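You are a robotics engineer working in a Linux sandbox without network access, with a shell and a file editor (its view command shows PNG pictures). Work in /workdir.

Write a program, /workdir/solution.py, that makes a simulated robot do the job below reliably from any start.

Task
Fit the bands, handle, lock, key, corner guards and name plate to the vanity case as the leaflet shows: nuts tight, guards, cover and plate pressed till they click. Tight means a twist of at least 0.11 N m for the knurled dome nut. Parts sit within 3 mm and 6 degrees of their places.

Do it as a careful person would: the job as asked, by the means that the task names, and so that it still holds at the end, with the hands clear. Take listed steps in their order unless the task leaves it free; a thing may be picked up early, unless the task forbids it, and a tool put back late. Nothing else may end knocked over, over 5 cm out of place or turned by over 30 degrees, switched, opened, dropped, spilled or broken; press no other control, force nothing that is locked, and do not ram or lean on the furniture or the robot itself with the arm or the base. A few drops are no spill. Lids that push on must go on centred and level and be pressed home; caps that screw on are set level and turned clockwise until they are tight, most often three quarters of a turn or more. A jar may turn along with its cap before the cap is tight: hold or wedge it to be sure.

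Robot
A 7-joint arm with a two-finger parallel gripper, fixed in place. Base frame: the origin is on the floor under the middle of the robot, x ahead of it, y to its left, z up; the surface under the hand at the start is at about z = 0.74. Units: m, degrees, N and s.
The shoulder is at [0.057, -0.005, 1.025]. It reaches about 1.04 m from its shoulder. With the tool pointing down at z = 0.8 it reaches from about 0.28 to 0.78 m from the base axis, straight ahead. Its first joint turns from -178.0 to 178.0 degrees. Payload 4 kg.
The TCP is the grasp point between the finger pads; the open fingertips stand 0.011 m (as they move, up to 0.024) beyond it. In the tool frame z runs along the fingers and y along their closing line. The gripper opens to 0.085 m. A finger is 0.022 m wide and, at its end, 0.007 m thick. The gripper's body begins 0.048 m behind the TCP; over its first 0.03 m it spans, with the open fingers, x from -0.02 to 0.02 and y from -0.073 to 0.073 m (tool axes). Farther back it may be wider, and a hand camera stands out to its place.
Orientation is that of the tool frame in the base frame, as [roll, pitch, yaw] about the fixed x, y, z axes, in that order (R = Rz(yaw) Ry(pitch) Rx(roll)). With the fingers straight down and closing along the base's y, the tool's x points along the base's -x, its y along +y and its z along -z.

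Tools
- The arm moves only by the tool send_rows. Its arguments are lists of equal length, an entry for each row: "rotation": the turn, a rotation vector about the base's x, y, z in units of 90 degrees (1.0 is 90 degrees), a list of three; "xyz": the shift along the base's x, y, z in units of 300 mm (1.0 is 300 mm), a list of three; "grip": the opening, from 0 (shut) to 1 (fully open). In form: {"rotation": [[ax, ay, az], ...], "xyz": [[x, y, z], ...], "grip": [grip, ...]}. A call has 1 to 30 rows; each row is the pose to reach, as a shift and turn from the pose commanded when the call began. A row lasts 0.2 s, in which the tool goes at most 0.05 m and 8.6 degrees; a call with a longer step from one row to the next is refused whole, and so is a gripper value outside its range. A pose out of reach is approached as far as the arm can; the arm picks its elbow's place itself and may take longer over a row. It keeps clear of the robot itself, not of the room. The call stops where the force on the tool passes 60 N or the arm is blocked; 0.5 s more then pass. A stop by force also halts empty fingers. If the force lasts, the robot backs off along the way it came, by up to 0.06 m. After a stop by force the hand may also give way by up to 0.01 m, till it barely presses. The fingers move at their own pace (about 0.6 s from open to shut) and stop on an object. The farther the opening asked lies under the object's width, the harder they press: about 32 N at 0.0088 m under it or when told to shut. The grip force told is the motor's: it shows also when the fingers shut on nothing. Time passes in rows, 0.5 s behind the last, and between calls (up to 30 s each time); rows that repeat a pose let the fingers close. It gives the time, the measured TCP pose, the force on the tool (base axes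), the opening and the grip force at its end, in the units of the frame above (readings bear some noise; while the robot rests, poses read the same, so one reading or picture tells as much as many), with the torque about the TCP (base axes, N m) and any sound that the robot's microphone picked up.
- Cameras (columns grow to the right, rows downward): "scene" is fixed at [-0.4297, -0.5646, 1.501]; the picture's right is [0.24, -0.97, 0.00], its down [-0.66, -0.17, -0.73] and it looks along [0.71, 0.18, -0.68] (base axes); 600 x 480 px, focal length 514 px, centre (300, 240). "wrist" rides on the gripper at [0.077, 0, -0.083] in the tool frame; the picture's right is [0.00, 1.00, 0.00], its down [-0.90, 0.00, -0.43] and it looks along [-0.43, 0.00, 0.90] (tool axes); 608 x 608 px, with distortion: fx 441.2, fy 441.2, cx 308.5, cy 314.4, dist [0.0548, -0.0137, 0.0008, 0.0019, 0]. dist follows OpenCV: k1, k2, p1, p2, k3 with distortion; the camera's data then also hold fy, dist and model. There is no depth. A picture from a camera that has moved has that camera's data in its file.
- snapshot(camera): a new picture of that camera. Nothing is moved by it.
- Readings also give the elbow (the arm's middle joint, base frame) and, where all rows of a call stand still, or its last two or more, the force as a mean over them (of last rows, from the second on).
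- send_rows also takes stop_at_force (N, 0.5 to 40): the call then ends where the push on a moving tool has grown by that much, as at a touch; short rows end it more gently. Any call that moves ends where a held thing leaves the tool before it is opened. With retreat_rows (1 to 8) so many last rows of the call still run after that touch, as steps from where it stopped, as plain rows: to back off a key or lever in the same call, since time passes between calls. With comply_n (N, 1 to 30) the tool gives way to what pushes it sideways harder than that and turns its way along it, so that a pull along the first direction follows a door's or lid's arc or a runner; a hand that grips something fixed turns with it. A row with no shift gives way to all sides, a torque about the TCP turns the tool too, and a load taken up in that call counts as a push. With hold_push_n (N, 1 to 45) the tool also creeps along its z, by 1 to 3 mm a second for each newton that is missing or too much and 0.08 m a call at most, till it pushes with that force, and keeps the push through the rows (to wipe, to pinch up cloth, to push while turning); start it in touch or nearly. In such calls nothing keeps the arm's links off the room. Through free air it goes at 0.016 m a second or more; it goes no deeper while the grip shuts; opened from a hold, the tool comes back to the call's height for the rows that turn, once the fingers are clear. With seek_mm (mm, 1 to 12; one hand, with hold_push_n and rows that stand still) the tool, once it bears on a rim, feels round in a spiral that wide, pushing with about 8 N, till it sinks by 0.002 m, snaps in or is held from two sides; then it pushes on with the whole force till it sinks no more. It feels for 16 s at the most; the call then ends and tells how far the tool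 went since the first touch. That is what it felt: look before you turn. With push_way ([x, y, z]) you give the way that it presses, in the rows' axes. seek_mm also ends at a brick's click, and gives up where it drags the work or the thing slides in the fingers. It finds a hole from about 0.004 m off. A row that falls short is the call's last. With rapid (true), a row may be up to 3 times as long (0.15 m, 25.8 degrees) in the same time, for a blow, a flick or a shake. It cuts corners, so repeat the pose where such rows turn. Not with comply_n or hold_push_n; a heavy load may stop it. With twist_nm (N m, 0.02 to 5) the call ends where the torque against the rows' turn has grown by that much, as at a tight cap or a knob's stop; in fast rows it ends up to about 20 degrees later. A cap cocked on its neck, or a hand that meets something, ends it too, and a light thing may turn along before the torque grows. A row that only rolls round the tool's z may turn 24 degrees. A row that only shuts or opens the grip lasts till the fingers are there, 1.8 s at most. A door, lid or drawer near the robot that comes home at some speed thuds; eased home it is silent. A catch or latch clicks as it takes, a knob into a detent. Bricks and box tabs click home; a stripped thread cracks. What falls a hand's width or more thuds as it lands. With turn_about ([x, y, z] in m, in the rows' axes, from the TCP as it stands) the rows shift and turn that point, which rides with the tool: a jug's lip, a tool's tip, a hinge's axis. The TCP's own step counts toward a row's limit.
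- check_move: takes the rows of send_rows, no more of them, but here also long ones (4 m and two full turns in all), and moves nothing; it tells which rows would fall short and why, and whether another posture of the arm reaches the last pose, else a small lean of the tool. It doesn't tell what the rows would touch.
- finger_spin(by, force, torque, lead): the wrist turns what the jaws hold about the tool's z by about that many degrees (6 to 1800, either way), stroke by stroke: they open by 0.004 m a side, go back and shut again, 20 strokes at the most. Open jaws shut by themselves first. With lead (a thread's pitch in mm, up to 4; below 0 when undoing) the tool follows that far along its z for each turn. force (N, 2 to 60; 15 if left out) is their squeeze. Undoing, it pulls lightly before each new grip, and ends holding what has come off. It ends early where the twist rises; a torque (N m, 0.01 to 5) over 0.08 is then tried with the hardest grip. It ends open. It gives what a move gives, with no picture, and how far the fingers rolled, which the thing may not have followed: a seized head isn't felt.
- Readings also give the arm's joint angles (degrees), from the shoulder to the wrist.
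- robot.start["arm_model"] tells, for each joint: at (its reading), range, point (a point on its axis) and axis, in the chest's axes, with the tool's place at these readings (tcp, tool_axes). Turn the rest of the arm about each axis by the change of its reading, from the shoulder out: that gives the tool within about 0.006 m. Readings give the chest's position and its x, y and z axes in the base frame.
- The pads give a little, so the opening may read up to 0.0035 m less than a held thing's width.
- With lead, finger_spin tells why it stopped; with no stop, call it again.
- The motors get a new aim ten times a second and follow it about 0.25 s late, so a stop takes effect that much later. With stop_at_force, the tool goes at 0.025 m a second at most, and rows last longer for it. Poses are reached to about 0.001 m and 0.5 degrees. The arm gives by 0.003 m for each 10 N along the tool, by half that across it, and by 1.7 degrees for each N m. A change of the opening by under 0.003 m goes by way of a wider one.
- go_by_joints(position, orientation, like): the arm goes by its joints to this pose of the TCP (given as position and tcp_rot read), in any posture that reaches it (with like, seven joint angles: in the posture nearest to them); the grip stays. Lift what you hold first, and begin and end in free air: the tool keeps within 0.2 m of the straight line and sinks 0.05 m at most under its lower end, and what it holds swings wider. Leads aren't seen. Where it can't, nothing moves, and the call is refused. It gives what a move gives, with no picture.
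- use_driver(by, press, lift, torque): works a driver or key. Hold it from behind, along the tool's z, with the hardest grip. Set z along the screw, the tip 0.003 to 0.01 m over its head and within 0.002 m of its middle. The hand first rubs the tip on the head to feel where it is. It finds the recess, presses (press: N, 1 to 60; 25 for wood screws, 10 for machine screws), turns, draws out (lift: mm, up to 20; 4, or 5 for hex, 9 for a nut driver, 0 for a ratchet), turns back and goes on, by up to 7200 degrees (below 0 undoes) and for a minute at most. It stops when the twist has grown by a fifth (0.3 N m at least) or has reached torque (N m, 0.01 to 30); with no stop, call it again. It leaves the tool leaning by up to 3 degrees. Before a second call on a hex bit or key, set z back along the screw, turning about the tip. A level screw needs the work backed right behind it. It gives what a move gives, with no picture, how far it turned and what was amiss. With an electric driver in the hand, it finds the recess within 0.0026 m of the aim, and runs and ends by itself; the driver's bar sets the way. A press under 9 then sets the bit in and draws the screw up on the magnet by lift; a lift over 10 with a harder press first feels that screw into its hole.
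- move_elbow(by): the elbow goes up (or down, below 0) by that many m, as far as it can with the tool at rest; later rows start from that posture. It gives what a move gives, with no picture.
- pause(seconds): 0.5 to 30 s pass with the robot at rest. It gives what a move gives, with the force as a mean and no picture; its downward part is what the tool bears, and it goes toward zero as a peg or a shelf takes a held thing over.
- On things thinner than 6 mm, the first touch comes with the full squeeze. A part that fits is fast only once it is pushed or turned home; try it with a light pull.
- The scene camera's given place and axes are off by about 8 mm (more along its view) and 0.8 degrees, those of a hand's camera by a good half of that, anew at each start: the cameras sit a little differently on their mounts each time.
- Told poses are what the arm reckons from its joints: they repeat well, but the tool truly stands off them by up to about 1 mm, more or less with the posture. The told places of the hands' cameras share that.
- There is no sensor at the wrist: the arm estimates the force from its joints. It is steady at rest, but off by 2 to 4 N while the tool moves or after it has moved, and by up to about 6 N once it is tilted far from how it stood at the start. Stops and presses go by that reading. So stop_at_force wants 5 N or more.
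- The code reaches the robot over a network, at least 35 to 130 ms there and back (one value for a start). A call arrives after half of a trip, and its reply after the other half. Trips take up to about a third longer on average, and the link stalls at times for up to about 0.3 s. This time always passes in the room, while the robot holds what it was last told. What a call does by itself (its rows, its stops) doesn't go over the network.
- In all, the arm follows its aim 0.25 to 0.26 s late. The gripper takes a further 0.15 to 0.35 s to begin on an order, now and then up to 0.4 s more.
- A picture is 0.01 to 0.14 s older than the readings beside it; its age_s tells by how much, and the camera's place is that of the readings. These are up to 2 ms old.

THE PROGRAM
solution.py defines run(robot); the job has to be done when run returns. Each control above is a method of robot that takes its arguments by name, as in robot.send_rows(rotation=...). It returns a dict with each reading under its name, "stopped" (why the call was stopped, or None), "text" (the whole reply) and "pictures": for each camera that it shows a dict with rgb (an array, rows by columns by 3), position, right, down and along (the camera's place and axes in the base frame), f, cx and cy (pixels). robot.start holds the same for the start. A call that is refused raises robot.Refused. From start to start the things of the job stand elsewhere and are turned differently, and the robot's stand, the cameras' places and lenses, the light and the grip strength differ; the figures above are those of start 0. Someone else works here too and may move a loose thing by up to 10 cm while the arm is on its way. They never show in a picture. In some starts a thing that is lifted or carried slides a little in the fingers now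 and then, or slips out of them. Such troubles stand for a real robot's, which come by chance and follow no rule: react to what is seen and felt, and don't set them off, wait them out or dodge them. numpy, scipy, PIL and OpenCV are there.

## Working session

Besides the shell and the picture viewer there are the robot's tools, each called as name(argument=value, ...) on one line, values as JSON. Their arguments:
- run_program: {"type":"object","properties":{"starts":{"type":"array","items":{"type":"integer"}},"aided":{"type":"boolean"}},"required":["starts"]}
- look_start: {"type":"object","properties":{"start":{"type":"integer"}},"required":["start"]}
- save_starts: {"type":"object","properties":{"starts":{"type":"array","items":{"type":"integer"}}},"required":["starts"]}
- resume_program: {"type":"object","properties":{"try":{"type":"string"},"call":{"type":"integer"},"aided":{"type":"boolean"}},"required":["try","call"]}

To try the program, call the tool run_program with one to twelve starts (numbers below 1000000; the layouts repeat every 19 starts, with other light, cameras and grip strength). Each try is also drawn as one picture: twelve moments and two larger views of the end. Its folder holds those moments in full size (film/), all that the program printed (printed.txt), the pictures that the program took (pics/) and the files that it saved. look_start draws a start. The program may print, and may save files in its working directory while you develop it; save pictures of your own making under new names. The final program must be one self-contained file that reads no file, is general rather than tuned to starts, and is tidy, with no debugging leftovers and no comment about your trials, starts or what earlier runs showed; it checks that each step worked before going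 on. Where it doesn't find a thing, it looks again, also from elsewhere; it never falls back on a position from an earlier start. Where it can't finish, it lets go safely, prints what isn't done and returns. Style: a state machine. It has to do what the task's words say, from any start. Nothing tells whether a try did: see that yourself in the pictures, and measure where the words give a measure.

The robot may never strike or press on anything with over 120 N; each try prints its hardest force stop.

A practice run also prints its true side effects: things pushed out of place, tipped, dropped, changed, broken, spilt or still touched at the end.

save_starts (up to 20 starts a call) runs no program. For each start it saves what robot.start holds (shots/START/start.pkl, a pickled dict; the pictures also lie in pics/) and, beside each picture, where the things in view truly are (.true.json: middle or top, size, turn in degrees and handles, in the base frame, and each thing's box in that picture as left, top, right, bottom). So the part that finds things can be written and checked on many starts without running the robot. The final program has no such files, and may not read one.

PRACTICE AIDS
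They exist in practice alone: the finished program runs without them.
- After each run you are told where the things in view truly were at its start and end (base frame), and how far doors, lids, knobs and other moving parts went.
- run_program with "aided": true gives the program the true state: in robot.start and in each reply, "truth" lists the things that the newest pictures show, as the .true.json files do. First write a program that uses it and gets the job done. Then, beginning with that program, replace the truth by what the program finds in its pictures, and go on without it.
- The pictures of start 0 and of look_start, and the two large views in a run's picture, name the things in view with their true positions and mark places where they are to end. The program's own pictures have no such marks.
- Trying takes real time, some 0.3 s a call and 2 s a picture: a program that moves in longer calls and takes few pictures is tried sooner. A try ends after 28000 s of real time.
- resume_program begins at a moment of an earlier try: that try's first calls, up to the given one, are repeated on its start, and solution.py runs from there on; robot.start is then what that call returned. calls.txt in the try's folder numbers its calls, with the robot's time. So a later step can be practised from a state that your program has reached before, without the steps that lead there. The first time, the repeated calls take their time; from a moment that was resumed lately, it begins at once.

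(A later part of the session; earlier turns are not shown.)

```bash
cd /workdir && cat src/h_job.py
```

```text
# ---------------------------------------------------------------- the job

class State(Enum):
    SURVEY = auto()         # find the case and the leaflet from high up
    CALIBRATE = auto()      # work out how the hand's camera sits, and find the parts
    CHOOSE = auto()         # choose the part for the leaflet's next step
    SEARCH = auto()         # look for a part whose place is not known
    INSPECT = auto()        # measure how the part lies
    PLAN = auto()           # choose a grasp and a seat
    DRAG = auto()           # pull a part that cannot be taken into the open
    PICK = auto()
    SET_ASIDE = auto()      # put the part down where it can be taken in a better way
    ALIGN = auto()          # bring the part over its seat by sight
    INSERT = auto()         # lower it by touch
    PRESS = auto()
    SCREW = auto()
    VERIFY = auto()
    REVIEW = auto()         # look the finished case over
    CENTRE = auto()
    RECOVER = auto()
    FINISH = auto()
    END = auto()


TABLE_GUESS = 0.74
SURVEY_HEIGHT = 0.48
SURVEY_STOPS = [(0.43, a) for a in (54, 18, -18, -54)] + [(0.70, a) for a in (-60, -36, -12, 12, 36, 60)]
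CALIBRATION_STOPS = ((0.27, -140, 25), (0.25, -70, 8), (0.25, 0, 30), (0.22, 0, 0), (0.25, 70, 8), (0.27, 140, 25))
PATIENCE = 10               # setbacks in one step after which the job is given up
TOLERANCE = 3 * MM, 6.0


class Job:
    """A state machine: each state is a method that gives the next state or raises Setback."""

    def __init__(self, robot):
        self.arm = Arm(robot)
        self.todo = list(LEAFLET_STEPS)
        self.table = None
        self.cast = np.zeros(2)
        self.views = []         # the latest pictures of what is being worked on
        self.part = None
        self.grasp = None
        self.step = None        # the leaflet's step that the part is on its way to, if it is not to be set aside
        self.held = None        # the pose of the part in the tool's frame
        self.astray = None      # where a part that has gone missing was last known to be
        self.setbacks = self.reviews = 0
        self.attempts = 0       # at fitting the part as it is held now

    def run(self):
        state = State.SURVEY
        state = getattr(self, "first", state)  #DBG
        while state is not State.END:
            dbg("==", state.name, self.todo and self.todo[0][0].name); keep(self, state.name)  #DBG
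            try:
                state = getattr(self, state.name.lower())()
            except (Setback, self.arm.robot.Refused) as setback:
                dbg("SETBACK", state.name, self.todo and self.todo[0][0].name, setback)  #DBG
                self.setbacks += 1
                if state is State.FINISH:
                    state = State.END
                elif self.setbacks < PATIENCE:
                    state = State.RECOVER
                else:
                    print(f"Giving up: {setback}.")
                    state = State.FINISH
        if self.todo:
            print("Not done:", ", ".join(kind.name for kind, _ in self.todo))

    # ------------------------------------------------------------ looking

    def look(self):
        view = self.arm.look()
        view.balance(self.cast)
        return view

    def look_at(self, points, distance, count=2, without=None):
        """Pictures of the points from so many sides."""
        arm, views = self.arm, []
        for _ in range(count):
            T = viewpoint(points, distance, self.table.room(without), arm, [view.eye for view in views])
            arm.travel(T, self.table.room())
            if self.held is None and arm.asked < WIDE_OPEN:
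                arm.grip(WIDE_OPEN)
            views.append(self.look())
        return views

    def sweep(self, middle):
        """Pictures from high up of the table to both sides of a heading."""
        self.arm.line(moved(self.arm.aim, UP * max(TABLE_GUESS + 0.37 - self.arm.aim[2, 3], 0)))
        views = []
        for radius, bearing in SURVEY_STOPS:
            eye = shift(*SHOULDER[:2], TABLE_GUESS + SURVEY_HEIGHT) @ turn("z", middle + bearing) @ shift(radius)
            T = eye @ turn("z", -90) @ turn("x", 180) @ inv(CAMERA_MOUNT)
            if joints_for(T) is not None:
                self.arm.jump(T)
                views.append(self.look())
        return views

    def see_case(self, views, part=None):
        """Follow the case, which may have slid a little; tell if it shows about where it was."""
        table = self.table
        things = [thing for thing in table.mounted() + table.loose if thing.middle[2] > table.case.pose[2, 3] - 0.01]
        things += [part] if part else []
        if self.held is not None:
            things.append(Thing(self.part.shape, views[-1].tool @ self.held))
        views = [view.screened([planes for thing in things for planes in thing.planes]) for view in views]
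        guess = table.standing(table.case.pose)
        found = fit(CASE, views, guess, leeway(0.7, 0.25, 0.05, 0.2))
        if found.score < 0.7 and found.length > 300:
            guesses = [guess @ turn("z", a) for a in (0, -1, 1, -2, 2, -4, 4)]
            slid = home_in(CASE, views, guesses, 0.02, leeway(3, 0.25, 0.05, 1))
            found = slid if slid.score > found.score + 0.05 and slid.length > 300 else found
        dbg("case", found, inv(table.case.pose) @ found.pose)  #DBG
        seen = found.length > 100 and found.score > (0.5 if found.length > 300 else 0.7)
        if seen:
            table.case.pose = found.pose
        return seen

    def check_case(self):
        """Step back to see the whole case, and find it anew if it has been moved."""
        table = self.table
        for distance in (0.27, 0.42, 0.27):
            views = self.look_at(apply(table.case.pose, CASE.corners), distance, 1)
            if distance > 0.4:
                found = find_case(views, table.level)
                dbg("CASE ANEW", found)  #DBG
                if found.score > 0.25:
                    table.case.pose = table.standing(found.pose)
            elif self.see_case(views):
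                return
        raise Setback("the case is not to be seen")

    def see_held(self, view):
        """Measure how the part sits in the fingers, where it may have slid or swung."""
        part, pinch = self.part, self.grasp.pinch
        if not self.arm.holds(pinch.width):
            raise Setback(f"the {part.kind.name} is not in the fingers")
        guess = view.tool @ self.held
        middle = apply(guess, part.shape.middle)
        view = view.among_fingers(screens([self.table.case, *self.table.mounted()], view.eye, middle, part.shape.radius))
        if pinch.width < 3:
            return self.see_edge_on(view)
        axes = view.tool @ shift(*(self.held @ pinch.axes)[:3, 3])
        play = 0.3 if pinch.flat else 2

        def fit_from(T, along, deep, swing):
            return fit(part.shape, [view], T, np.r_[along * MM, 0.5 * MM, deep * MM, np.radians([play, swing, play])], axes=axes)

        slides = [axes @ shift(x * MM, 0, z * MM) @ turn("y", a) @ inv(axes) @ guess
                  for x, z, a in itertools.product(range(-9, 10, 3), range(-6, 7, 3), (-24, -14, -6, 0, 6, 14, 24))]
        slides.sort(key=lambda T: -nearness(part.shape, view, T))
        fits = [(fit_from(guess, 1, 0.05, 0.2), 0.11 * pinch.flat), (fit_from(guess, 2, 0.4, 3 if part.kind.symmetry else 0.3), 0.07)]
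        slid = [fit_from(T, 3, 1.5, 6) for T in slides[:7]]
        fits += [(f, 0.0 if between_pads(part.shape, inv(view.tool) @ f.pose, pinch.width) else -0.3) for f in slid]
        evidence = [agreement(part.shape, [view], f.pose, 2.5, (0.3, 1))[0] + likelier for f, likelier in fits]
        found, _ = fits[np.argmax(evidence)]
        dbg("held", found, inv(axes) @ found.pose @ inv(guess) @ axes, "alt", *evidence[:2], max(evidence[2:]))  #DBG
        if np.argmax(evidence) > 1: dbg("SLID", part.kind.name)  #DBG
        shot(view, [(part.shape, found.pose)], "held")  #DBG
        if found.score < 0.3:
            raise Setback(f"the {part.kind.name} does not sit in the fingers as it should")
        self.hold(inv(view.tool) @ found.pose)

    def see_edge_on(self, view):
        """The key shows only its edge between the pads, which tells no more than how far its tip has moved."""
        def evidence(x):
            share, length = agreement(self.part.shape, [view], view.tool @ shift(x * MM) @ self.held, 1.5)
            return (share - 0.33) * length + (x == 0) * (6 if self.attempts else 22)

        x = max(np.arange(-9, 9.1, 0.5), key=evidence)
        dbg("held edge on", float(x), "SLID" * bool(x))  #DBG
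        self.hold(shift(x * MM) @ self.held)

    def see_holders(self, view):
        """How far the parts that this one goes into sit off their seats, as a move in the case's frame."""
        table, places, offsets = self.table, [], []
        for holder, thing in zip(table.fitted, table.mounted()):
            if holder.kind is HOLDERS.get(self.part.kind):
                others = [table.case, Thing(self.part.shape, view.tool @ self.held), *table.mounted(holder)]
                seen = view.screened(screens(others, view.eye, thing.middle, thing.shape.radius))
                found = fit(thing.shape, [seen], table.case.pose @ holder.place, leeway(0.5, 0.03, 0.05, 1), (4, 3, 2))
                dbg("holder", found, inv(table.case.pose @ holder.place) @ found.pose, inv(holder.place) @ holder.pose)  #DBG
                at = inv(table.case.pose) @ found.pose if found.score > 0.5 else holder.pose
                places.append(holder.place[:2, 3])
                offsets.append(np.clip((at - holder.place)[:2, 3], -0.8 * MM, 0.8 * MM))
        if not places:
            return np.eye(4)
        span = places[-1] - places[0]
        return shift(*np.mean(offsets, axis=0)) @ turn("z", heading(span + offsets[-1] - offsets[0]) - heading(span))

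    def see_fitted(self, part, views):
        """The fit of a part near its seat."""
        table = self.table
        place = table.case.pose @ part.place
        others = [table.case, *table.loose, *table.mounted(part)]
        middle = apply(place, part.shape.middle)
        views = [view.screened(screens(others, view.eye, middle, part.shape.radius)) for view in views]
        if part.kind is KEY:
            fits = [fit(part.shape, views, place @ leaning, leeway(0.7, 0.4, 0.2, 0.3)) for leaning in KEY_LEANINGS]
        else:
            fits = [fit(part.shape, views, place @ shift(x * MM), leeway(2, 0.4, 0.4, 2)) for x in (0, -3, 3)]
        found = max(fits, key=lambda f: f.score + 0.03 * (f is fits[0]))
        dbg("fitted", part.kind.name, found, inv(place) @ found.pose)  #DBG
        shot(views[0], [(part.shape, found.pose), (CASE, table.case.pose)], "verify")  #DBG
        return found

    # ------------------------------------------------------------ states that find things

    def survey(self):
        scene = View(self.arm.robot.snapshot(camera="scene")["pictures"]["scene"])
        rough, = spot_oblong([scene], "red", TABLE_GUESS + CASE_SIZE[2] * MM, *CASE_SIZE[:2])
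        self.views = self.sweep(heading((rough.pose if rough.score > 0.3 else self.arm.pose)[:3, 3] - SHOULDER))
        self.cast = self.cast + colour_cast(self.views)
        for view in self.views:
            view.balance(self.cast)
        case = find_case(self.views, TABLE_GUESS)
        dbg("case", case)  #DBG
        if case.score < 0.2:
            raise Setback("the case is not to be seen")
        self.table = Table(case.pose)
        self.table.fixtures += find_leaflet(self.views, self.table.level)
        return State.CALIBRATE

    def calibrate(self):
        """Find how the hand's camera sits from pictures of the case, and then all things in the pictures so far."""
        case, room = self.table.case.pose, self.table.room()
        views, fits = [], []
        for distance, facing, tilt in CALIBRATION_STOPS:
            facing += heading(case[:3, 3] - SHOULDER)
            poses = [aimed(case[:3, 3], case[:3, 3] + d * (turn("z", facing) @ turn("y", a))[:3, 2], facing)
                     for d in (distance, distance + 0.05) for a in (tilt, tilt - 12, tilt + 12)]
            free = [T for T in poses if joints_for(T) is not None and room.clearance(T, WIDE_OPEN) > 45]
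            if free:
                self.arm.travel(free[0], room)
                views.append(self.look())
                guesses = [moved(case, z * UP) @ turn("z", a + b) for z in (0, -0.008, 0.008) for a in (0, 180) for b in (0, -2, 2)]
                fits.append(home_in(CASE, views[-1:], guesses, 0.025, leeway(10, 10, 2, 2)))
                dbg("calibration", fits[-1])  #DBG
        good = [(view, found.pose) for view, found in zip(views, fits) if found.score > 0.7]
        if len(good) < 4:
            raise Setback("the case is not where it was")
        self.arm.camera_error, case = hand_eye(*zip(*good))
        dbg("hand eye", self.arm.camera_error, case)  #DBG
        self.views += views
        for view in self.views:
            view.camera = view.tool @ CAMERA_MOUNT @ self.arm.camera_error
        self.table = table = Table(case)
        table.fixtures += find_leaflet(self.views, table.level)
        table.trays = find_trays(self.views, table.level)
        table.bare = floor_map(self.views, "table", table.level) > 0
        table.look_on_trays(self.views)
        table.take_stock(self.views)
        dbg("stock", len(table.fixtures), len(table.trays), len(table.loose), *table.loose)  #DBG
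        return State.CHOOSE

    def choose(self):
        if not self.todo:
            return State.REVIEW
        parts = [part for part in self.table.loose if part.kind is self.todo[0][0]]
        if not parts or self.astray is not None:
            return State.SEARCH
        on_case = self.table.case.pose[2, 3] - 0.02
        self.part = max(parts, key=lambda part: part.score - 0.2 * len(part.failed) + 9 * (part.middle[2] > on_case))
        return State.INSPECT

    def search(self):
        """Look for a part: round its last place, over the whole table, and closely at all that is like it."""
        table, kind = self.table, self.todo[0][0]
        known = list(table.loose)

        def turns_up(place=None, distance=0.0):
            if place is not None:
                place = np.r_[place[:2], table.ground(place) + 0.01]
                with contextlib.suppress(Setback):
                    views = self.look_at(place + ring(distance / 4.5, 0, sides=8), distance, 3)
                    table.seek(kind, views, place, [T for T, _ in self.seats(kind)[::24 if kind is NUT else 1]])
            self.part = next((part for part in table.loose if part.kind is kind and part not in known), None)
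            return self.part is not None

        def elsewhere():
            views = self.sweep(heading(table.case.pose[:3, 3] - SHOULDER) + wrap(11 * self.setbacks + 11, 36))
            table.take_stock(views)
            dbg("stock", *table.loose)  #DBG
            return turns_up() or any(turns_up(place, 0.22 + 0.8 * kind.shape.radius)
< truncated lines 286-349 >
...      self.table.loose.append(self.part)
        arm.line(arm.aim @ shift(z=-0.035), step=0.012)

    def drag(self):
        arm, part, table = self.arm, self.part, self.table
        part.score, part.shifts = part.score - 0.3, part.shifts + 1
        T, by = best_drag(part, table.room(part), table.shifts_for(part))
        arm.grip(0)
        arm.travel(T @ shift(z=-0.035), table.room())
        if arm.feel(T @ shift(z=0.012), 5, 0.004):
            arm.follow([moved(arm.aim, -1.5 * MM * UP)], tied=True)
        arm.feel(moved(arm.aim, by), 14, 0.005)
        dbg("DRAGGED", by, arm.pose[:3, 3] - T[:3, 3])  #DBG
        part.pose = moved(part.pose, (arm.pose - T)[:3, 3] * (1, 1, 0))
        arm.line(arm.aim @ shift(z=-0.035), step=0.012)
        return State.INSPECT

    def pick(self):
        arm, part, grasp, table = self.arm, self.part, self.grasp, self.table
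        width = grasp.pinch.width
        part.failed.append(grasp.tool)
        arm.grip(grasp.opening)
        arm.travel(part.pose @ grasp.tool @ shift(z=-0.035), table.room())
        view = self.look()
        found = table.refine(part, [view, *self.views], part.pose)
        share, length = agreement(part.shape, table.unblocked([view], part.middle, part.shape.radius, part), found.pose, 2)
        dbg("before grasp", found, (share, length))  #DBG
        if length > 40 and share < 0.4:
            raise Setback(f"the {part.kind.name} has been moved")
        part.pose = found.pose
        take = part.pose @ grasp.tool
        arm.line(take @ shift(z=-0.018))
        if arm.feel(take, 8, 0.004) and gap(arm.pose, take)[0] > (2 + grasp.pinch.under) * MM:
            raise Setback("the fingers have met something")
        if grasp.pinch.under and table.room(part).clearance(take, width) < 1.6:
            arm.grip(width + 2.5)
            arm.feel(moved(arm.aim, -3 * MM * UP), 5)
        dbg("at grasp", inv(take) @ arm.pose)  #DBG
        overlap = (apply(part.pose, part.shape.corners)[:, 2].max() - apply(take, corners_of(hand_boxes(width)))[:, 2].min()) / MM
        squeeze = np.clip(4 * overlap - 6, 4, 10)
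        squeeze = getattr(self, "squeeze", lambda s: s)(squeeze)  #DBG
        arm.grip(width - squeeze)
        dbg("SQUEEZE", part.kind.name, float(width), overlap, lean(-take[:3, 2]), float(squeeze), arm.opening)  #DBG
        if not arm.holds(width):
            raise Setback(f"the fingers have missed the {part.kind.name}")
        table.loose.remove(part)
        self.hold(shift(z=(inv(arm.pose) @ take)[2, 3]) @ inv(grasp.tool))
        self.attempts = 0
        if arm.feel(moved(arm.aim, 0.03 * UP), 8, 0.005):
            if self.step is None or gap(part.pose, table.case.pose @ part.place)[0] > 6 * MM:
                self.let_go()
                raise Setback(f"the {part.kind.name} is stuck")
            arm.line(take)
            if part.kind is NUT:
                return State.SCREW
            self.let_go()
            return State.VERIFY
        if not arm.holds(width):
            raise Setback(f"the {part.kind.name} is not in the fingers")
        part.failed.pop()
        return State.ALIGN if self.step else State.SET_ASIDE

    def set_aside(self):
        arm, goal = self.arm, self.grasp.goal
        arm.travel(moved(goal @ inv(self.held), 0.035 * UP), self.table.room())
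        if not self.attempts:
            self.see_held(self.look())
        arm.line(moved(goal @ inv(self.held), (0.03 if self.attempts else 0.012) * UP))
        arm.feel(moved(goal @ inv(self.held), -0.014 * UP), 5)
        self.part.shifts, self.part.turned_by = self.part.shifts + 1, self.grasp
        room, width = self.table.room(), self.grasp.pinch.width
        self.let_go(next((spare for spare in (26, 18, 11) if room.clearance(arm.pose, min(width + spare, WIDE_OPEN)) > 0.3), LET_GO))
        kind, T = self.part.kind, self.part.pose
        self.part.pose = kind.tipped(T, kind.toppled(T[2:3, :3])[0][0])
        return State.INSPECT

    def over_seat(self, height):
        """The tool's pose with the part so high (mm) over its seat; a guard comes in from outside its corner."""
        aside = np.clip(height / 12, 0, 1.7) * MM if self.part.kind is GUARD else 0
        return self.grasp.goal @ shift(aside, aside, height * MM) @ inv(self.held)

    def height(self):
        """How high (mm) the held part is over its seat."""
        return (inv(self.grasp.goal) @ self.arm.pose @ self.held)[2, 3] / MM

    def leeway_up(self):
        """How high (mm) over its seat the part may come to a stop and yet be in."""
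        kind = self.part.kind
        return NUT_TRAVEL + 3.3 if kind is NUT else 1.5 if kind.fastening else max(1.5, kind.entry / 3)

    def align(self):
        arm, part, grasp, table = self.arm, self.part, self.grasp, self.table
        grasp.goal, checked = table.case.pose @ part.place, False
        for height in part.kind.entry + np.array([45, 6, 6, 6, 6]):
            if gap(arm.aim, self.over_seat(height))[0] > 0.015:
                arm.travel(self.over_seat(part.kind.entry + 45), table.room())
            if height < part.kind.entry + 10 and arm.feel(self.over_seat(height), 8, 0.005):
                raise Setback(f"something is in the way of the {part.kind.name}")
            view = self.look()
            self.see_held(view)
            if not self.see_case([view]) and not checked:
                self.check_case()
                checked = True
            grasp.goal = table.case.pose @ self.see_holders(view) @ part.place
            if best_place(inv(self.held), [(grasp.goal, 0.0)], table.room(), grasp.pinch.width, {0: 6},
                          self.leeway_up() + 1, 0.0)[1] is None:
                self.attempts += 1
                raise Setback(f"the {part.kind.name} cannot be fitted as it is held")
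            distance, angle = gap(self.over_seat(height), arm.aim)
            if height < part.kind.entry + 10 and distance < 2.5 * MM and angle < 3:
                return State.INSERT
        raise Setback(f"the {part.kind.name} does not keep still")

    def insert(self):
        arm, kind = self.arm, self.part.kind
        seated = self.leeway_up()
        arm.clicks = 0
        arm.line(self.over_seat(kind.entry + 3))
        arm.feel(self.over_seat(-4), 6)
        dbg("lowered", kind.name, inv(self.grasp.goal) @ arm.pose @ self.held, arm.clicks, arm.stopped[:20])  #DBG
        if not arm.clicks and self.height() > seated:
            arm.push(8, seek_mm=2 + min(self.setbacks, 2) + (kind is KEY))
            dbg("SOUGHT", kind.name, inv(self.grasp.goal) @ arm.pose @ self.held, arm.clicks, arm.stopped)  #DBG
        if not arm.clicks and kind is not NUT:
            self.see_held(self.look())
            dbg("seated", inv(self.grasp.goal) @ arm.pose @ self.held)  #DBG
            askew = kind.misfit(arm.pose @ self.held, self.grasp.goal)[1] > TOLERANCE[1]
            if askew or not -2.6 < self.height() < seated + 0.8:
                raise Setback(f"the {kind.name} does not go in")
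        if kind.fastening:
            return State.SCREW if kind.fastening == "screw" else State.PRESS
        if kind is HANDLE:
            arm.feel(self.over_seat(self.height() + 0.7), 8, 0.001)
        self.let_go()
        return State.VERIFY

    def press(self):
        """Press the part till it clicks: first as it is held, then with the fingertips on top of it."""
        arm = self.arm
        for force in (10, 18):
            if not arm.clicks:
                arm.push(force)
                dbg("PUSHED", force, self.height(), arm.clicks)  #DBG
        holding = arm.pose
        self.let_go()
        if not arm.clicks:
            above = arm.aim
            arm.grip(self.grasp.pinch.width - 14)
            arm.feel(holding, 6, 0.004)
            for force in (15, 25, 35):
                if not arm.clicks:
                    arm.push(force)
                    dbg("PRESSED", force, inv(holding) @ arm.pose, arm.clicks)  #DBG
            arm.line(above, step=0.012)
        if not arm.clicks:
            raise Setback(f"the {self.part.kind.name} has not clicked")
        return State.VERIFY

    def screw(self):
        """Run the nut down and tighten it, and feel from its height whether it has come home.

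        The fingers alone slip on the nut before it is safely tight, so for the last strokes their tips
        press the bridge down; the stack then springs back against the nut.
        """
        arm, part = self.arm, self.part
        opening = NUT_WIDTH + LET_GO
        place = self.table.case.pose @ part.place
        start = pose((place @ self.grasp.tool)[:3, :3], apply(place, (fingertip(NUT_WIDTH) + 2.5) * MM * UP))
        arm.push(4, STROKE)
        arm.grip(opening)
        self.hold(None)
        part.pose = place
        self.table.loose.append(part)
        rest = NUT_TRAVEL
        while True:
            for height in np.arange(rest, -THREAD_PITCH / 2, -THREAD_PITCH * 3 * STROKE / 360):
                arm.line(moved(start, max(height, 0) * MM * UP))
                arm.ratchet(3, STROKE, opening)
            for _ in range(2):
                arm.line(moved(start, -2 * MM * UP))
                arm.grip(0)
                bridge = arm.push(8, STROKE - 4)[2, 3]
                arm.grip(opening)
                arm.line(moved(start, 0.5 * MM * UP) @ turn("z", STROKE - 4))
            arm.line(start)
            arm.ratchet(2, STROKE, opening)
            arm.line(moved(start, 0.02 * UP))
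            arm.grip(0)
            arm.feel(moved(start, 0.008 * UP), 5)
            before, rest = rest, (arm.push(5)[2, 3] - bridge) / MM - NUT_HEIGHT
            dbg("nut rest", rest, (bridge - start[2, 3]) / MM)  #DBG
            arm.line(moved(start, 0.035 * UP), step=0.012)
            arm.grip(opening)
            if -1 < rest < 0.1 or abs(rest) < 1 and before - rest < 0.25:
                return State.VERIFY
            if rest < -1 or before - rest < 0.25:
                part.pose = moved(place, rest * MM * UP)
                raise Setback("the nut has not taken the thread")

    def verify(self):
        part, table = self.part, self.table
        table.loose.remove(part)
        try:
            for count in (2, 3) if part.kind is KEY else (0, 2):
                corners = apply(part.pose, part.shape.corners)
                views = self.look_at(corners, 0.18 + 0.6 * part.shape.radius, count) or [self.look()]
                self.see_case(views, part)
                found = self.see_fitted(part, views)
                distance, angle = part.kind.misfit(found.pose, table.case.pose @ part.place)
                if found.score > 0.5 and distance < TOLERANCE[0] - 0.5 * MM and angle < TOLERANCE[1] - 1:
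                    break
            else:
                raise Setback(f"the {part.kind.name} does not sit in its place")
        except Setback:
            table.loose.append(part)
            raise
        part.pose = inv(table.case.pose) @ found.pose
        table.fitted.append(part)
        self.todo = [step for step in self.todo if step is not self.step]
        self.setbacks = 0
        return State.CHOOSE

    def review(self):
        """See that all parts are still in their places; the handle and the key are free to have moved."""
        table = self.table
        views = self.look_at(apply(table.case.pose, CASE.corners), 0.27, 3)
        self.see_case(views)
        self.reviews += 1
        for part in table.fitted:
            found = self.see_fitted(part, views)
            off = inv(table.case.pose @ part.place) @ found.pose
            if part.kind is HANDLE and abs(off[0, 3]) > 1.5 * MM and found.score > 0.5 and self.reviews < 3:
                self.part, part.pose = part, inv(table.case.pose) @ found.pose
                return State.CENTRE
            if part.kind is KEY and self.reviews < 3 and (found.score < 0.4 or gap(off, np.eye(4))[1] > TOLERANCE[1] - 1):
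                self.part, part.pose, self.step = part, found.pose, (KEY, part.place)
                table.fitted.remove(part)
                table.loose.append(part)
                self.todo.append(self.step)
                return State.VERIFY
        return State.FINISH

    def centre(self):
        """Slide the handle back to the middle of its saddles."""
        arm, part, table = self.arm, self.part, self.table
        at, goal = table.case.pose @ part.pose, table.case.pose @ part.place
        grasp = self.grasp = best_grasp(part.kind, [(at, 0.0)], [(goal, 0.0)], table.room(part))
        if grasp.goal is None:
            raise Setback("there is no way to take the handle")
        arm.grip(grasp.opening)
        arm.travel(at @ grasp.tool @ shift(z=-0.035), table.room())
        if not arm.feel(at @ grasp.tool, 8, 0.004):
            arm.grip(grasp.pinch.width - 10)
            arm.feel(moved(arm.aim, -(inv(goal) @ at)[0, 3] * goal[:3, 0]), 6, 0.001)
            arm.grip(grasp.opening)
        arm.line(arm.aim @ shift(z=-0.035), step=0.012)
        return State.REVIEW

    # ------------------------------------------------------------ states for when something has gone wrong

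    def recover(self):
        """Back away, and go on with the part that is still in the hand or else with empty fingers."""
        arm, table = self.arm, self.table
        if table is None or table.bare is None:
            return State.SURVEY
        arm.rest()
        if self.held is not None and arm.opening < arm.asked + 0.9:
            self.astray = apply(arm.pose @ self.held, self.part.shape.middle)
            self.hold(None)
        if self.held is None:
            if table.room().clearance(arm.pose, arm.opening) < 15:
                arm.grip(max(arm.opening + 4, self.grasp and self.grasp.opening or 0))
                arm.line(arm.aim @ shift(z=-0.04), step=0.012)
            return State.CHOOSE
        if table.room().clearance(arm.pose, arm.opening, arm.load) < 15:
            arm.feel(moved(arm.aim, 0.04 * UP), 10, 0.005)
        self.attempts += 1
        if self.step and self.attempts < 3:
            return State.ALIGN
        tumble = Tumble(self.part.kind, self.part.pose)
        spots = [(place, cost + 3 * (np.linalg.norm(place - self.grasp.goal[:3, 3]) < 0.05))
                 for place, cost in table.free_spots(self.part)]
        self.grasp.goal = tumble.goal(inv(self.held), arm.opening, spots, self.seats(self.part.kind), table.room())
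        self.step = None
        return State.FINISH if self.grasp.goal is None else State.SET_ASIDE

    def finish(self):
        """Put down what is still in the hand, and take the hand clear of everything."""
        arm = self.arm
        if self.held is not None:
            arm.feel(moved(arm.aim, (self.table.level - arm.aim[2, 3]) * UP), 5, 0.005)
            self.let_go()
        arm.line(moved(arm.aim, np.clip(TABLE_GUESS + 0.25 - arm.aim[2, 3], 0, 0.15) * UP))
        return State.END


def run(robot):
    Job(robot).run()
```

```bash
cd /workdir && cat src/f_plan.py
```

```text
# ---------------------------------------------------------------- choosing grasps and viewpoints

@dataclass
class Grasp:
    pinch: Pinch
    tool: np.ndarray        # the tool's pose in the part's frame
    opening: float          # of the fingers as they come (mm)
    start: np.ndarray       # where the part is taken
    goal: np.ndarray        # where it is to go
    cost: float


LET_GO = 5.0
TAKING = {6: 3, 12: 6}      # how much wider than a part the fingers may be, and the most room round them that counts
GIVING = {LET_GO: 6}
TIP_MARGIN = 0.7
STEEPEST = 72       # how far the tool may lean
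STROKE = 60.0       # how far the fingers can roll on a nut beside the bridge's block
ALL_ROUND = np.array([(turn("z", 137.508 * k) @ turn("y", angle_of(1 - k / 400)))[:3, 2] for k in range(801)])


def pad_place(pinch, axes, floors):
    """Where on the pads the pinch's centre is best had, if the fingertips are to stay above the floors.

    Gives how far the centre then is inside the pads' rim, off their middle and behind their tips (mm).
    """
    across = np.arange(-10.5, 10.6, 0.5)
    depth = np.full(len(across), float(pinch.depth))
    for normal, height in floors:
        nx, ny, nz = normal @ axes[:3, :3]
        room = (height - TIP_MARGIN - PAD_HALF_WIDTH * abs(nx) - across * nx
                - (pinch.width / 2 + LET_GO / 2 + PAD_THICKNESS) * abs(ny))
        depth = np.minimum(depth, room / max(-nz, 1e-3))
    bite = np.minimum(depth, PAD_HALF_WIDTH - np.abs(across))
    best = np.argmax(bite - 0.05 * np.abs(across))
    return bite[best], across[best], depth[best]


def slant(cosine):
    """What it costs to have the tool lean so far."""
    return (angle_of(cosine) / 40) ** 2


def strain(q):
    """How awkward a posture is for the arm."""
    return ((max(38 - q[3], 0) / 10) ** 2 + max(q[3] - 120, 0) / 20 + max(abs(q[4]) - 90, 0) / 30
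            + max(32 - q[5], q[5] - 104, 0) / 12 + max(abs(q[6]) - 120, 0) / 60
            + 16 * np.any((q <= EASY_SPAN[0]) | (q >= EASY_SPAN[1])))


def rough_pinches(kind, up):
    """Level pinches across the whole of a part that lies with this direction up; they do for shifting it."""
    corners, pinches = kind.shape.corners / MM, []
    for spin in range(0, 180, 10):
        line = (inv(righting(up)) @ turn("z", spin))[:3, 0]
        a, b = (corners[reach > reach.max() - 0.7].mean(axis=0) for reach in (corners @ line, -corners @ line))
        width, skew = (a - b) @ line, np.linalg.norm(np.cross(a - b, line))
        if skew < 0.4 * width and width < WIDE_OPEN - 8:
            pinches.append(Pinch((a + b) / 2, heading(line) - 90, width, 5 + skew / 2, cost=3 + 6 * skew / width,
                                 flat=False, roll=90 - lean(line), bite=1 + skew / 3))
    return pinches


def holds_on(kind, pinches, ups, failed, steepest=STEEPEST):
    """The ways to have a part in the hand while it stands with either of these directions up.

    Gives a cost, the pinch and the tool's pose in the part's frame; ways like those that have failed cost more.
    """
    def unlikeness(tool, others):
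        return np.min(angle_of(others[:, :3, 2] @ tool[:3, 2]) + angle_of(np.abs(others[:, :3, 1] @ tool[:3, 1])))

    failures = [np.array(kind.twins(np.eye(4))) @ tool for tool in failed]
    for pinch, under in [(pinch, under) for pinch in pinches for under in np.arange(pinch.under, -0.1, -1.35)]:
        floors = [(up, ((pinch.centre - kind.shape.corners / MM) @ up).max() + under) for up in ups]
        floors += [] if pinch.floor is None else [(UP, pinch.centre[2] - pinch.floor)]
        for axes in [pinch.axes @ turn("y", pitch) for pitch in range(-180, 180, 6)]:
            if angle_of(-ups[0] @ axes[:3, 2]) > STEEPEST or angle_of(-ups[-1] @ axes[:3, 2]) > steepest:
                continue
            bite, across, deepest = pad_place(pinch, axes, floors)
            for depth, flip in itertools.product(deepest - np.arange(0, bite - pinch.bite, 1.0), (0, 180)):
                tool = axes @ shift(-across * MM, 0, (depth - fingertip(pinch.width)) * MM) @ turn("z", flip)
                doubt = sum(max(2 - unlikeness(tool, twins) / 15, 0) for twins in failures)
                edge_on = kind is KEY and pinch.under > 0 and abs(apply(tool, CAMERA_MOUNT[:3, 3])[1]) < 0.05
                yield pinch.cost + 2 * (1 - min(bite, depth) / pinch.depth) ** 1.5 + doubt + 4 * edge_on, pinch, tool


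def fouls(kind, pinch, tool):
    """Whether some other bit of the part is in the hand's way."""
    return gap_to(hand_boxes(min(pinch.width + 1.5, WIDE_OPEN)), apply(inv(tool), kind.shape.point)) < 0


def between_pads(shape, held, width):
    """Whether a part at this pose in the tool's frame would be in touch with the pads."""
    x, y, z = apply(held, shape.point).T / MM
    return np.any((np.abs(x) < PAD_HALF_WIDTH + 0.5) & (np.abs(y) > width / 2 - 0.7) & (z < fingertip(width) + 0.5))


def best_place(tool, places, room, width, spares=GIVING, hover=0.0, rise=0.07):
    """Of the places for a part (poses with costs), the best for a hand that has it so, up to hover (mm) over it.

    Gives the cost, the pose and the opening of the fingers.
    """
    def room_at(T, opening):
        gaps = []
        for back in (0, 0.012, 0.03):
            gaps.append(room.clearance(T @ shift(z=-back), opening) if min(gaps, default=1) > 0.3 else 0)
        return min(gaps[1:]) if min(gaps) > 0.3 else 0

    openings = [(min(width + spare, WIDE_OPEN), ample) for spare, ample in spares.items()]
    options = []
    for place, cost in places:
        T = moved(place @ tool, hover * MM * UP)
        postures = [joints_for(B, FULL_SPAN) for B in (T, T @ shift(z=-0.035), moved(T, rise * UP))]
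        if all(q is not None for q in postures):
            options.append((cost + (strain(postures[0]) + strain(postures[2])) / 2, place, T))
    best = np.inf, None, None
    for cost, place, T in sorted(options, key=cost_of):
        if cost < best[0]:
            free, opening = max((min(room_at(T, w), ample), w) for w, ample in openings)
            if free:
                best = min(best, (cost + 3 / free - 0.5, place, opening), key=cost_of)
    return best


def best_grasp(kind, starts, goals, room, failed=()):
    """The best grasp with which a part can be taken at one of the starts and set upright at one of the goals.

    Both are pairs of a pose and a cost; at all the starts the part lies the same way up.
    """
    up = starts[0][0][2, :3]
    holds = [(cost + slant(-up @ tool[:3, 2]) + slant(-tool[2, 2]) + angle_of(-tool[2, 2]) / 20, pinch, tool)
             for cost, pinch, tool in holds_on(kind, kind.pinches, (up, UP), failed, 1 if kind is NUT else STEEPEST)]
    least = min(cost for _, cost in starts)
    best = Grasp(None, None, None, None, None, np.inf)
    for cost, pinch, tool in sorted(holds, key=cost_of):
        if cost + least < best.cost and not fouls(kind, pinch, tool):
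            giving, goal, _ = best_place(tool, goals, room, pinch.width, hover=pinch.under)
            if cost + least + giving < best.cost:
                taking, start, opening = best_place(tool, starts, room, pinch.width, TAKING, rise=0.03)
                if cost + taking + giving < best.cost:
                    best = Grasp(pinch, tool, opening, start, goal, cost + taking + giving)
    return best


class Tumble:
    """What comes of letting a part go on the table with this or that direction up, if it has lain as at T."""

    def __init__(self, kind, T):
        self.kind = kind
        self.ups = np.vstack([kind.resting_ups, ALL_ROUND])
        self.ends, falls = kind.toppled(self.ups)
        misses = angle_of(self.ends @ kind.resting_ups.T)
        self.usual = misses[:, :len(kind.twins(T))].min(axis=1) < 15
        swings = angle_of(np.sum(self.ups * self.ends, axis=1))
        steady = (misses.min(axis=1) < 10) & (swings < 25)
        gain = steady & (angle_of(self.ends[:, 2]) < lean(T[2, :3]) - 20)
        harm = np.where(self.usual, 0, np.where(gain, 4, 11) + angle_of(self.ends[:, 2]) / 40) + swings / 25 + falls / 0.025
        near = np.exp(-(angle_of(self.ups @ ALL_ROUND.T) / 12) ** 2)
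        self.costs = 0.8 * near @ harm[-len(ALL_ROUND):] / near.sum(axis=1) + 0.2 * harm
        self.feet = (self.ups @ kind.shape.corners.T).min(axis=1)

    def poised(self, k):
        return self.kind.lying(lean(self.ups[k]), heading(self.ups[k]))

    def hits_hand(self, tool, k):
        T, points = self.poised(k), self.kind.shape.point[::3]
        swept = np.vstack([apply(self.kind.tipped(T, self.ends[k], share), points) for share in (0.25, 0.5, 0.75)])
        return gap_to(HAND_BOXES * MM, apply(inv(T @ tool), swept)) < 3 * MM

    def best(self, tool, width):
        """The cost and the number of the best direction for a part that is held so, and how far (mm) it drops."""
        boxes = hand_boxes(min(width + LET_GO, WIDE_OPEN))
        heights = (self.ups @ apply(tool, corners_of(boxes)).T - self.feet[:, None]) / MM
        drops = np.maximum(np.where(corners_of(boxes)[:, 2] > 0, 1, 6) - heights, 0).max(axis=1)
        costs = self.costs + slant(-self.ups @ tool[:3, 2]) + (drops / 4) ** 2
        for k in np.argsort(costs)[:12]:
            if self.kind.shape.radius < 0.03 or not self.hits_hand(tool, k):
                return costs[k], k, drops[k]
        return costs.min() + 10, costs.argmin(), drops[costs.argmin()]

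    def goals(self, tool, width, spots, room):
        """The poses, with costs, in which the hand can let the part go, and for each the pose it should end in."""
        _, k, drop = self.best(tool, width)
        found, shape, others = [], self.kind.shape, cKDTree(room.points[:, :2])
        fallen = self.kind.tipped(self.poised(k), self.ends[k])
        centring = shift(*-apply(fallen, shape.middle)[:2])
        for (place, cost), spin in itertools.product(spots, range(0, 360, 20)):
            T, end = (shift(*place) @ turn("z", spin) @ centring @ B for B in (self.poised(k), fallen))
            space = others.query(apply(end, shape.point[::5])[:, :2])[0].min()
            cost += 0.015 / (space + 1e-4) + best_place(tool, [(T, 0)], room, width, hover=drop, rise=0.04)[0]
            if cost < np.inf and space > 0.008:
                found.append((cost, moved(T, drop * MM * UP), end))
        return sorted(found, key=cost_of), self.usual[k]

    def goal(self, tool, width, spots, seats, room):
        """Where to let the part go, so that it can best be taken anew for one of its seats."""
        found, usual = self.goals(tool, width, spots, room)
        if found and usual and self.kind.symmetry:
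            onward = best_grasp(self.kind, [(end, cost) for cost, _, end in found], seats, room)
            dbg("onward", onward.cost, onward.tool, onward.start)  #DBG
            found = [option for option in found if option[2] is onward.start] or found
        return found[0][1] if found else None


def interim_grasp(kind, at, spots, seats, room, failed):
    """The best grasp with which a part can be put down where it is better to take: clear, and less overturned."""
    tumble, up = Tumble(kind, at), at[2, :3]
    holds = [(cost + slant(-up @ tool[:3, 2]), pinch, tool)
             for cost, pinch, tool in holds_on(kind, kind.pinches + rough_pinches(kind, up), [up], failed)]
    grasps = []
    for cost, pinch, tool in sorted(holds, key=cost_of):
        if (len(grasps) < 4 or cost < grasps[3].cost) and not fouls(kind, pinch, tool):
            taking, _, opening = best_place(tool, [(at, 0)], room, pinch.width, TAKING, rise=0.03)
            if taking < np.inf:
                grasps.append(Grasp(pinch, tool, opening, at, None, cost + taking + tumble.best(tool, pinch.width)[0]))
                grasps.sort(key=lambda grasp: grasp.cost)
    for grasp in grasps[:12]:
        grasp.goal = tumble.goal(grasp.tool, grasp.pinch.width, spots, seats, room)
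        if grasp.goal is not None:
            return grasp
    return None


def best_drag(part, room, shifts):
    """The tool's pose with the shut fingertips on a part that cannot be taken, and the shift that best frees it."""
    points = apply(part.pose, part.shape.point[::3])
    others = cKDTree(room.points[room.points[:, 2] > points[:, 2].min() + 2 * MM, :2])

    def drawback(by):
        gaps = [others.query((points + share * by)[:, :2])[0] / MM for share in (0.2, 0.5, 0.8, 1, 1)]
        return np.mean(1 / np.add(gaps, 2)) + 0.5 * max(np.linalg.norm((part.middle + by - SHOULDER)[:2]), 0.65)

    tops = [np.r_[solid[:, :2].mean(axis=0), solid[:, 2].max()] for solid in part.solids]
    top = min(tops, key=lambda top: np.linalg.norm((top - part.middle)[:2]) - top[2])
    for by, tilt in itertools.product(sorted(shifts, key=drawback)[:8], (0, 15, 30, 45)):
        for bearing, spin in itertools.product(range(0, 360, 15), range(0, 360, 90 if tilt else 360)):
            T = turn("z", bearing) @ turn("y", 180 + tilt) @ turn("z", spin)
            corners = apply(T, corners_of(hand_boxes(0)))
            T = moved(T, top - corners[corners[:, 2] < corners[:, 2].min() + 0.5 * MM].mean(axis=0))
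            poses = [moved(T, share * by) @ shift(z=-back) for share in (0, 0.5, 1) for back in (0, 0.035)]
            if all(joints_for(B) is not None for B in poses) and all(room.clearance(B, 0) > 1.5 for B in poses):
                return T, by
    raise Setback(f"there is no way to get at the {part.kind.name}")


def stroke_start(place, room):
    """The tool's pose at which the strokes on a seated nut begin: the fingers shut across the bridge."""
    options = []
    for facing in (90, -90):
        start = place @ seat(0, 0, fingertip(NUT_WIDTH) + 2.5, facing + STROKE / 2) @ turn("x", 180)
        poses = [start @ turn("z", a) for a in (0, STROKE / 2, STROKE)]
        if all(joints_for(T) is not None for T in (*poses, moved(start, 0.07 * UP))):
            free = min(room.clearance(moved(T, 0.04 * UP), NUT_WIDTH) for T in poses)
            options.append((max(strain(joints_for(T)) for T in poses) + 10 / max(free, 0.1), facing, start))
    if not options:
        raise Setback("the stud is out of reach")
    return min(options)[2]


def aimed(target, eye, facing):
    """The tool's pose at which its camera sees the target from the eye, the picture's top heading so."""
    along = unit(target - eye)
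    right = unit(np.cross(along, turn("z", facing)[:3, 0]))
    return pose(np.c_[right, np.cross(along, right), along], eye) @ turn("x", -9) @ inv(CAMERA_MOUNT)


def viewpoint(points, distance, room, arm, earlier=()):
    """A free pose from which the points show well, and from another side than from the earlier eyes."""
    target = (points.min(axis=0) + points.max(axis=0)) / 2
    radius = np.linalg.norm(points - target, axis=1).max()
    outward = heading(target - SHOULDER)
    variances, axes = np.linalg.eigh(np.cov(points.T) + np.eye(3) * MM ** 2)
    thinness = np.sqrt(variances[0] / variances)[:, None] * axes.T
    crosswise = np.sqrt(np.minimum(variances[1] / variances, 1))[:, None] * axes.T
    options = []
    for tilt, farther in itertools.product((0, 17, 32, 45), (0, 0.04, 0.09)):
        for bearing in range(0, 360, 45 if tilt else 360):
            way = (turn("z", outward + bearing) @ turn("y", tilt))[:3, 2]
            eye = target + (distance + farther) * way
            hidden = np.zeros(len(points), bool)
            for planes in screens(room.things, eye, target, radius):
                hidden |= shadowed(planes, points, eye, -2 * MM * (depth_outside(planes, points).min() > 3 * MM))
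            alike = sum(max(0.48 - np.linalg.norm(crosswise @ (way - unit(e - target))), 0) for e in earlier)
            edge_on = 1 - np.linalg.norm(thinness @ way)
            cost = 8 * hidden.mean() + 9 * alike + 3 * edge_on + farther / 0.05 + 0.3 * (tilt > 40)
            for facing in range(-135, 136, 45):
                T = aimed(target, eye, outward + facing)
                if (q := joints_for(T)) is not None:
                    options.append((cost + np.abs(q - arm.joints).max() / 100 + 0.3 * (strain(q) + slant(-T[2, 2])), T))
    for _, T in sorted(options, key=cost_of):
        if room.clearance(T, WIDE_OPEN, arm.load) > 25:
            return T
    raise Setback("there is no free place to look from")
```

```bash
cd /workdir && sed -n 284,352p src/h_job.py; cat dev/t47.py dev/resume.py dev/hooks.py; cat dev/G.sh dev/sum.sh
```

```text
            dbg("stock", *table.loose)  #DBG
            return turns_up() or any(turns_up(place, 0.22 + 0.8 * kind.shape.radius)
                                     for place, _ in table.likely_places(kind, views)[:3 + self.setbacks])

        if not (turns_up(self.astray, 0.24 + 0.08 * (self.setbacks % 2) + kind.shape.radius / 2) or elsewhere()):
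            raise Setback(f"a {kind.name} is not to be seen")
        self.part.fallen = True
        return State.INSPECT

    def inspect(self):
        part, table = self.part, self.table
        corners = apply(part.pose, part.shape.corners)
        self.views = self.look_at(corners, 0.165 + 0.8 * part.shape.radius, 2 + part.fallen, part)
        found = Fit(part.pose) if part.fallen else table.match(part.kind, self.views, part.middle, 0.01, part, part.pose)
        if found.score < 0.65 - part.kind.faintness:
            found = table.ransack(part.kind, self.views, part.middle, 0.025, [part.pose, found.pose], part)
        dbg("match", part.kind.name, found)  #DBG
        if found.score < RECOGNISED - np.clip(part.score - RECOGNISED, 0, 0.1):
            table.loose.remove(part)
            table.mirages.append(part)
            self.astray = part.middle if self.astray is None else self.astray
            raise Setback(f"the {part.kind.name} is not where it was")
        part.pose = found.pose
        part.pose, part.score, self.astray = table.refine(part, self.views, found.pose).pose, found.score, None
        return State.PLAN

    def seats(self, kind):
        """The poses, with costs, at which a kind of part is still to be fitted."""
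        return [(T, 0.0) for other, place in self.todo if other is kind for T in kind.twins(self.table.case.pose @ place)]

    def plan(self):
        part, table = self.part, self.table
        case, room = table.case.pose, table.room(part)
        if part.turned_by and lean(part.pose[:3, 2]) > max(lean(part.turned_by.start[:3, 2]) - 20, 60):
            part.failed.append(part.turned_by.tool)
        part.turned_by = None
        grasp = direct = best_grasp(part.kind, [(part.pose, 0.0)], self.seats(part.kind), room, part.failed)
        if direct.cost > (4 + 3 * part.shifts) * (4 if part.kind is KEY else 1) and part.shifts < PATIENCE:
            grasp = interim_grasp(part.kind, part.pose, table.free_spots(part), self.seats(part.kind), room, part.failed) or direct
            if grasp.goal is None:
                return State.DRAG
        if grasp.goal is None:
            raise Setback(f"there is no way to take the {part.kind.name}")
        self.grasp, self.step = grasp, None
        if grasp is direct:
            self.step = min((step for step in self.todo if step[0] is part.kind),
                            key=lambda step: gap(case @ step[1], grasp.goal)[0])
            part.place = inv(case) @ grasp.goal
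            if part.kind is NUT:
                start = inv(case) @ stroke_start(case @ self.step[1], room) @ inv(grasp.tool)
                part.place = pose(start[:3, :3], part.place[:3, 3])
        dbg("grasp", part.kind.name, float(grasp.pinch.width), grasp.tool, float(grasp.opening), grasp.cost, direct.cost, self.step and self.step[1], grasp.goal)  #DBG
        return State.PICK

    # ------------------------------------------------------------ states that handle a part

    def hold(self, held):
        self.held = held
        self.arm.load = None if held is None else apply(held, self.part.shape.corners)

    def let_go(self, spare=LET_GO):
        arm = self.arm
        self.part.pose = arm.pose @ self.held
        arm.grip(self.grasp.pinch.width + spare)
        self.hold(None)
        self.table.loose.append(self.part)
        arm.line(arm.aim @ shift(z=-0.035), step=0.012)

    def drag(self):
"drift in SCREW"
from tr import *
lib._LOG['print']=False
R=sys.argv[1]
for d in sorted(glob.glob(f'/workdir/runs/{R}_start*')):
    run=os.path.basename(d); C=calls(run)
    ends=[n for n,_ in events(run,'== ')]
    for n,_ in events(run,'== SCREW'):
        e=min(k for k in ends if k>n)
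        ks=[k for k in range(n,e+1) if C[k][0]=='send_rows' and len(C[k][1]['grip'])==24]
        if not ks: continue
        P=np.array([C[k][2]['position'] for k in [ks[0]-1]+ks])/MM; P-=P[0]; P[1:,2]+=np.minimum(np.arange(len(P)-1)*0.4,4.7)
        rest=[m[2] for k,m in events(run,'nut rest (.*)') if n<k<=e]
        case=[m[2] for k,m in events(run,r'case Fit.*\) (\[.*)') if e<=k<=e+1][:1]
        print(run[4:],n,'q',np.round(C[ks[0]][2]['joint angles']).astype(int),'xy %.1f z %.1f %.1f'%(np.linalg.norm(P[:,:2],axis=1).max(),P[:,2].min(),P[:,2].max()),'grip %.0f'%C[n+1][2]['grip_force'],rest,*case)
"resume.py run call extra.py : solution.py that restores the job state and runs experiment(job) of extra.py"
import pickle,sys,base64,zlib,os
run,n,extra=sys.argv[1],int(sys.argv[2]),sys.argv[3]
S=[x for x in pickle.load(open(f'/workdir/runs/{run}/states.pkl','rb')) if x[0]<=n][-1]; print('state',S[:2])
open('/tmp/extra.py','w').write('_STATE=%r\n'%base64.b64encode(zlib.compress(S[2])).decode()+'''
def _restore(robot):
    import io, base64, zlib
    class U(pickle.Unpickler):
        def persistent_load(s, k): return None if k == "-" else eval(k)
    d = U(io.BytesIO(zlib.decompress(base64.b64decode(_STATE)))).load(); memo = {}
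    def build(x):
        if id(x) in memo: return memo[id(x)]
        if isinstance(x, dict) and "__c" in x:
            o = memo[id(x)] = Job(robot) if x["__c"] == "Job" else Arm(robot) if x["__c"] == "Arm" else Table(np.eye(4)) if x["__c"] == "Table" else object.__new__(globals()[x["__c"]])
            o.__dict__.update({k: build(v) for k, v in x.items() if k != "__c"}); return o
        if isinstance(x, (list, tuple)): o = memo[id(x)] = type(x)(map(build, x)); return o
        return x
    job = build(d); job.views = []; a = job.arm; a.robot = robot; a.note(robot.start); return job
def run(robot):
    _LOG["f"] = open("log.txt", "w"); spy = _Spy(robot)
    try: experiment(_restore(spy))
    except Exception: dbg(traceback.format_exc()); print(traceback.format_exc()[-400:])
    pickle.dump(spy.calls, open("calls.pkl", "wb")); pickle.dump(_LOG.get("ims", []), open("shots.pkl", "wb")); pickle.dump(_LOG.get("states", []), open("states.pkl", "wb"))
'''+open(extra).read())
os.system('/workdir/dev/build.sh dev /tmp/extra.py')


import pickle, time as _time, traceback
np.set_printoptions(precision=3, suppress=True, linewidth=200)
_LOG = {"f": None, "n": 0, "t": 0.0, "shots": 0, "dir": "."}
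def _fmt(x):
    if isinstance(x, Fit): return "Fit(%.2f %d %s)" % (x.score, x.length, _fmt(x.pose))
    if isinstance(x, Part): return "\n   <%s %.2f %s>" % (x.kind.name, x.score, _fmt(x.pose))
    if isinstance(x, np.ndarray) and x.shape == (4, 4):
        if gap(x, np.eye(4))[1] < 20: return "[%.2f %.2f %.2f | %.1f %.1f %.1f]" % (*x[:3, 3] * 1000, *np.degrees(rotvec(x)))
        return "[%.1f %.1f %.1f y%.1f t%.1f]" % (*x[:3, 3] * 1000, heading(x[:3, 0]), lean(x[:3, 2]))
    if isinstance(x, float): return "%.3f" % x
    if isinstance(x, (tuple, list)): return "(" + " ".join(map(_fmt, x)) + ")"
    return str(x)
def dbg(*a, show=False):
    line = "%d %.0fs " % (_LOG["n"], _LOG["t"]) + " ".join(map(_fmt, a))
    if _LOG["f"]: _LOG["f"].write(line + "\n"); _LOG["f"].flush()
    elif _LOG.get("print"): print(line)
def shot(view, items, tag):
    if not _LOG["f"]: return
    outs = [view.outline(s, T)[1] for s, T in items]
    px = view.project(apply(items[0][1], items[0][0].corners)).clip(0, 608); c = (px.min(0) + px.max(0)) / 2; r = np.ptp(px, axis=0).max() / 2 + 25
    k = 250 / r; M = np.array([[k, 0, 250 - c[0] * k], [0, k, 250 - c[1] * k]]); im = cv2.warpAffine(view.rgb, M, (500, 500), flags=cv2.INTER_CUBIC)
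    for p, col in zip(outs, [(0, 255, 255), (255, 0, 255), (0, 0, 255)] * 9):
        for q in p @ M[:, :2].T + M[:, 2]: cv2.circle(im, (int(q[0] * 16), int(q[1] * 16)), 12, col, -1, cv2.LINE_AA, 4)
    cv2.putText(im, "%d %s" % (_LOG["n"], tag), (3, 16), 0, 0.55, (255, 255, 255), 1, cv2.LINE_AA)
    _LOG.setdefault("ims", []).append((_LOG["n"], tag, cv2.imencode(".jpg", im)[1]))
def _mem():
    except Exception: return [0, 9999]
class _Spy:
    def __init__(s, robot): s.r = robot; s.start = robot.start; s.Refused = robot.Refused; s.calls = [("start", {}, s.slim(robot.start))]
    def slim(s, r):
        r = dict(r); r["pictures"] = {c: {k: v for k, v in p.items() if k != "rgb"} for c, p in (r.get("pictures") or {}).items()}; return r
    def __getattr__(s, name):
        def call(**kw):
            if _mem()[1] < 250: dbg("LOW MEMORY", _mem()); raise MemoryError
            try: r = getattr(s.r, name)(**kw)
            except s.Refused as e: s.calls.append((name, kw, str(e))); dbg("   REFUSED", name, e); raise
            s.calls.append((name, kw, s.slim(r))); _LOG["n"] += 1; _LOG["t"] = r.get("time", _LOG["t"])
            if "position" in r:
                dbg("   .", name, len(kw.get("grip", [])), {k: v for k, v in kw.items() if k not in ("rotation", "xyz", "grip", "position", "orientation", "like")} or "",
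                    "w%.1f" % (r["gripper_width"] * 1000), "F", np.array(r["wrist_force"]).round(1), "Mz", r["wrist_torque"][2], "z%.1f" % (r["position"][2] * 1000), "q", ",".join("%d" % x for x in r["joint angles"]), (r["stopped"] or "")[8:70],
                    *["%s=%s" % (k, v) for k, v in r.items() if k not in s.start and not k.startswith(("joints allow", "stopped", "mean force")) and k not in ("stopped", "text", "truth")])
            return r
        return call
def keep(job, name):
    import io
    names = {id(v): k for k, v in globals().items() if isinstance(v, (Shape, Kind))}
    names.update({id(v.shape): k + ".shape" for k, v in globals().items() if isinstance(v, Kind)})
    memo = {}
    def plain(x):
        if id(x) in memo: return memo[id(x)]
        if id(x) in names or isinstance(x, (View, _Spy)): return x
        if isinstance(x, (list, tuple)): o = memo[id(x)] = type(x)(map(plain, x)); return o
        if isinstance(x, (Job, Arm, Table, Thing, Grasp, Pinch, Fit)):
            o = memo[id(x)] = {"__c": type(x).__name__}; o.update({k: plain(v) for k, v in vars(x).items()}); return o
        return x
    class P(pickle.Pickler):
        def persistent_id(s, x): return "-" if isinstance(x, (View, _Spy, Enum, Exception)) else names.get(id(x))
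    if name == "CHOOSE": dbg("mem", _mem(), _time.strftime("%H:%M:%S"), _time.process_time())
    if _LOG["f"]: b = io.BytesIO(); P(b).dump(plain(job)); _LOG.setdefault("states", []).append((_LOG["n"], name, b.getvalue()))
def run(robot):
    _LOG["f"] = open("log.txt", "w"); spy = _Spy(robot); t = _time.process_time()
    try: Job(spy).run()
    except Exception: dbg(traceback.format_exc()); print(traceback.format_exc()[-400:])
    dbg("cpu", _time.process_time() - t, "mem", _mem())
    pickle.dump(spy.calls, open("calls.pkl", "wb")); pickle.dump(_LOG.get("ims", []), open("shots.pkl", "wb")); pickle.dump(_LOG.get("states", []), open("states.pkl", "wb"))
#!/bin/bash
# G.sh run/start a b pattern [width]
awk -v a=$2 -v b=$3 '$1>=a && $1<=b' /workdir/runs/${1/\//_start}/log.txt | grep -E "$4" | sed -E 's/^([0-9]+) [0-9]+s /\1 /; s/\.000//g' | cut -c1-${5:-140}
#!/bin/bash
# sum.sh RUN [pattern]
for d in /workdir/runs/$1_start*; do echo "--- $(basename $d) $(tail -1 $d/log.txt)"; grep -E "${2:-SETBACK|SLID|SOUGHT|PUSHED|PRESSED|Trace|Error|thud|crack|REFUSED}" $d/log.txt | sed -e 's/   \. .*heard=/heard=/' | cut -c1-${3:-130}; done
```

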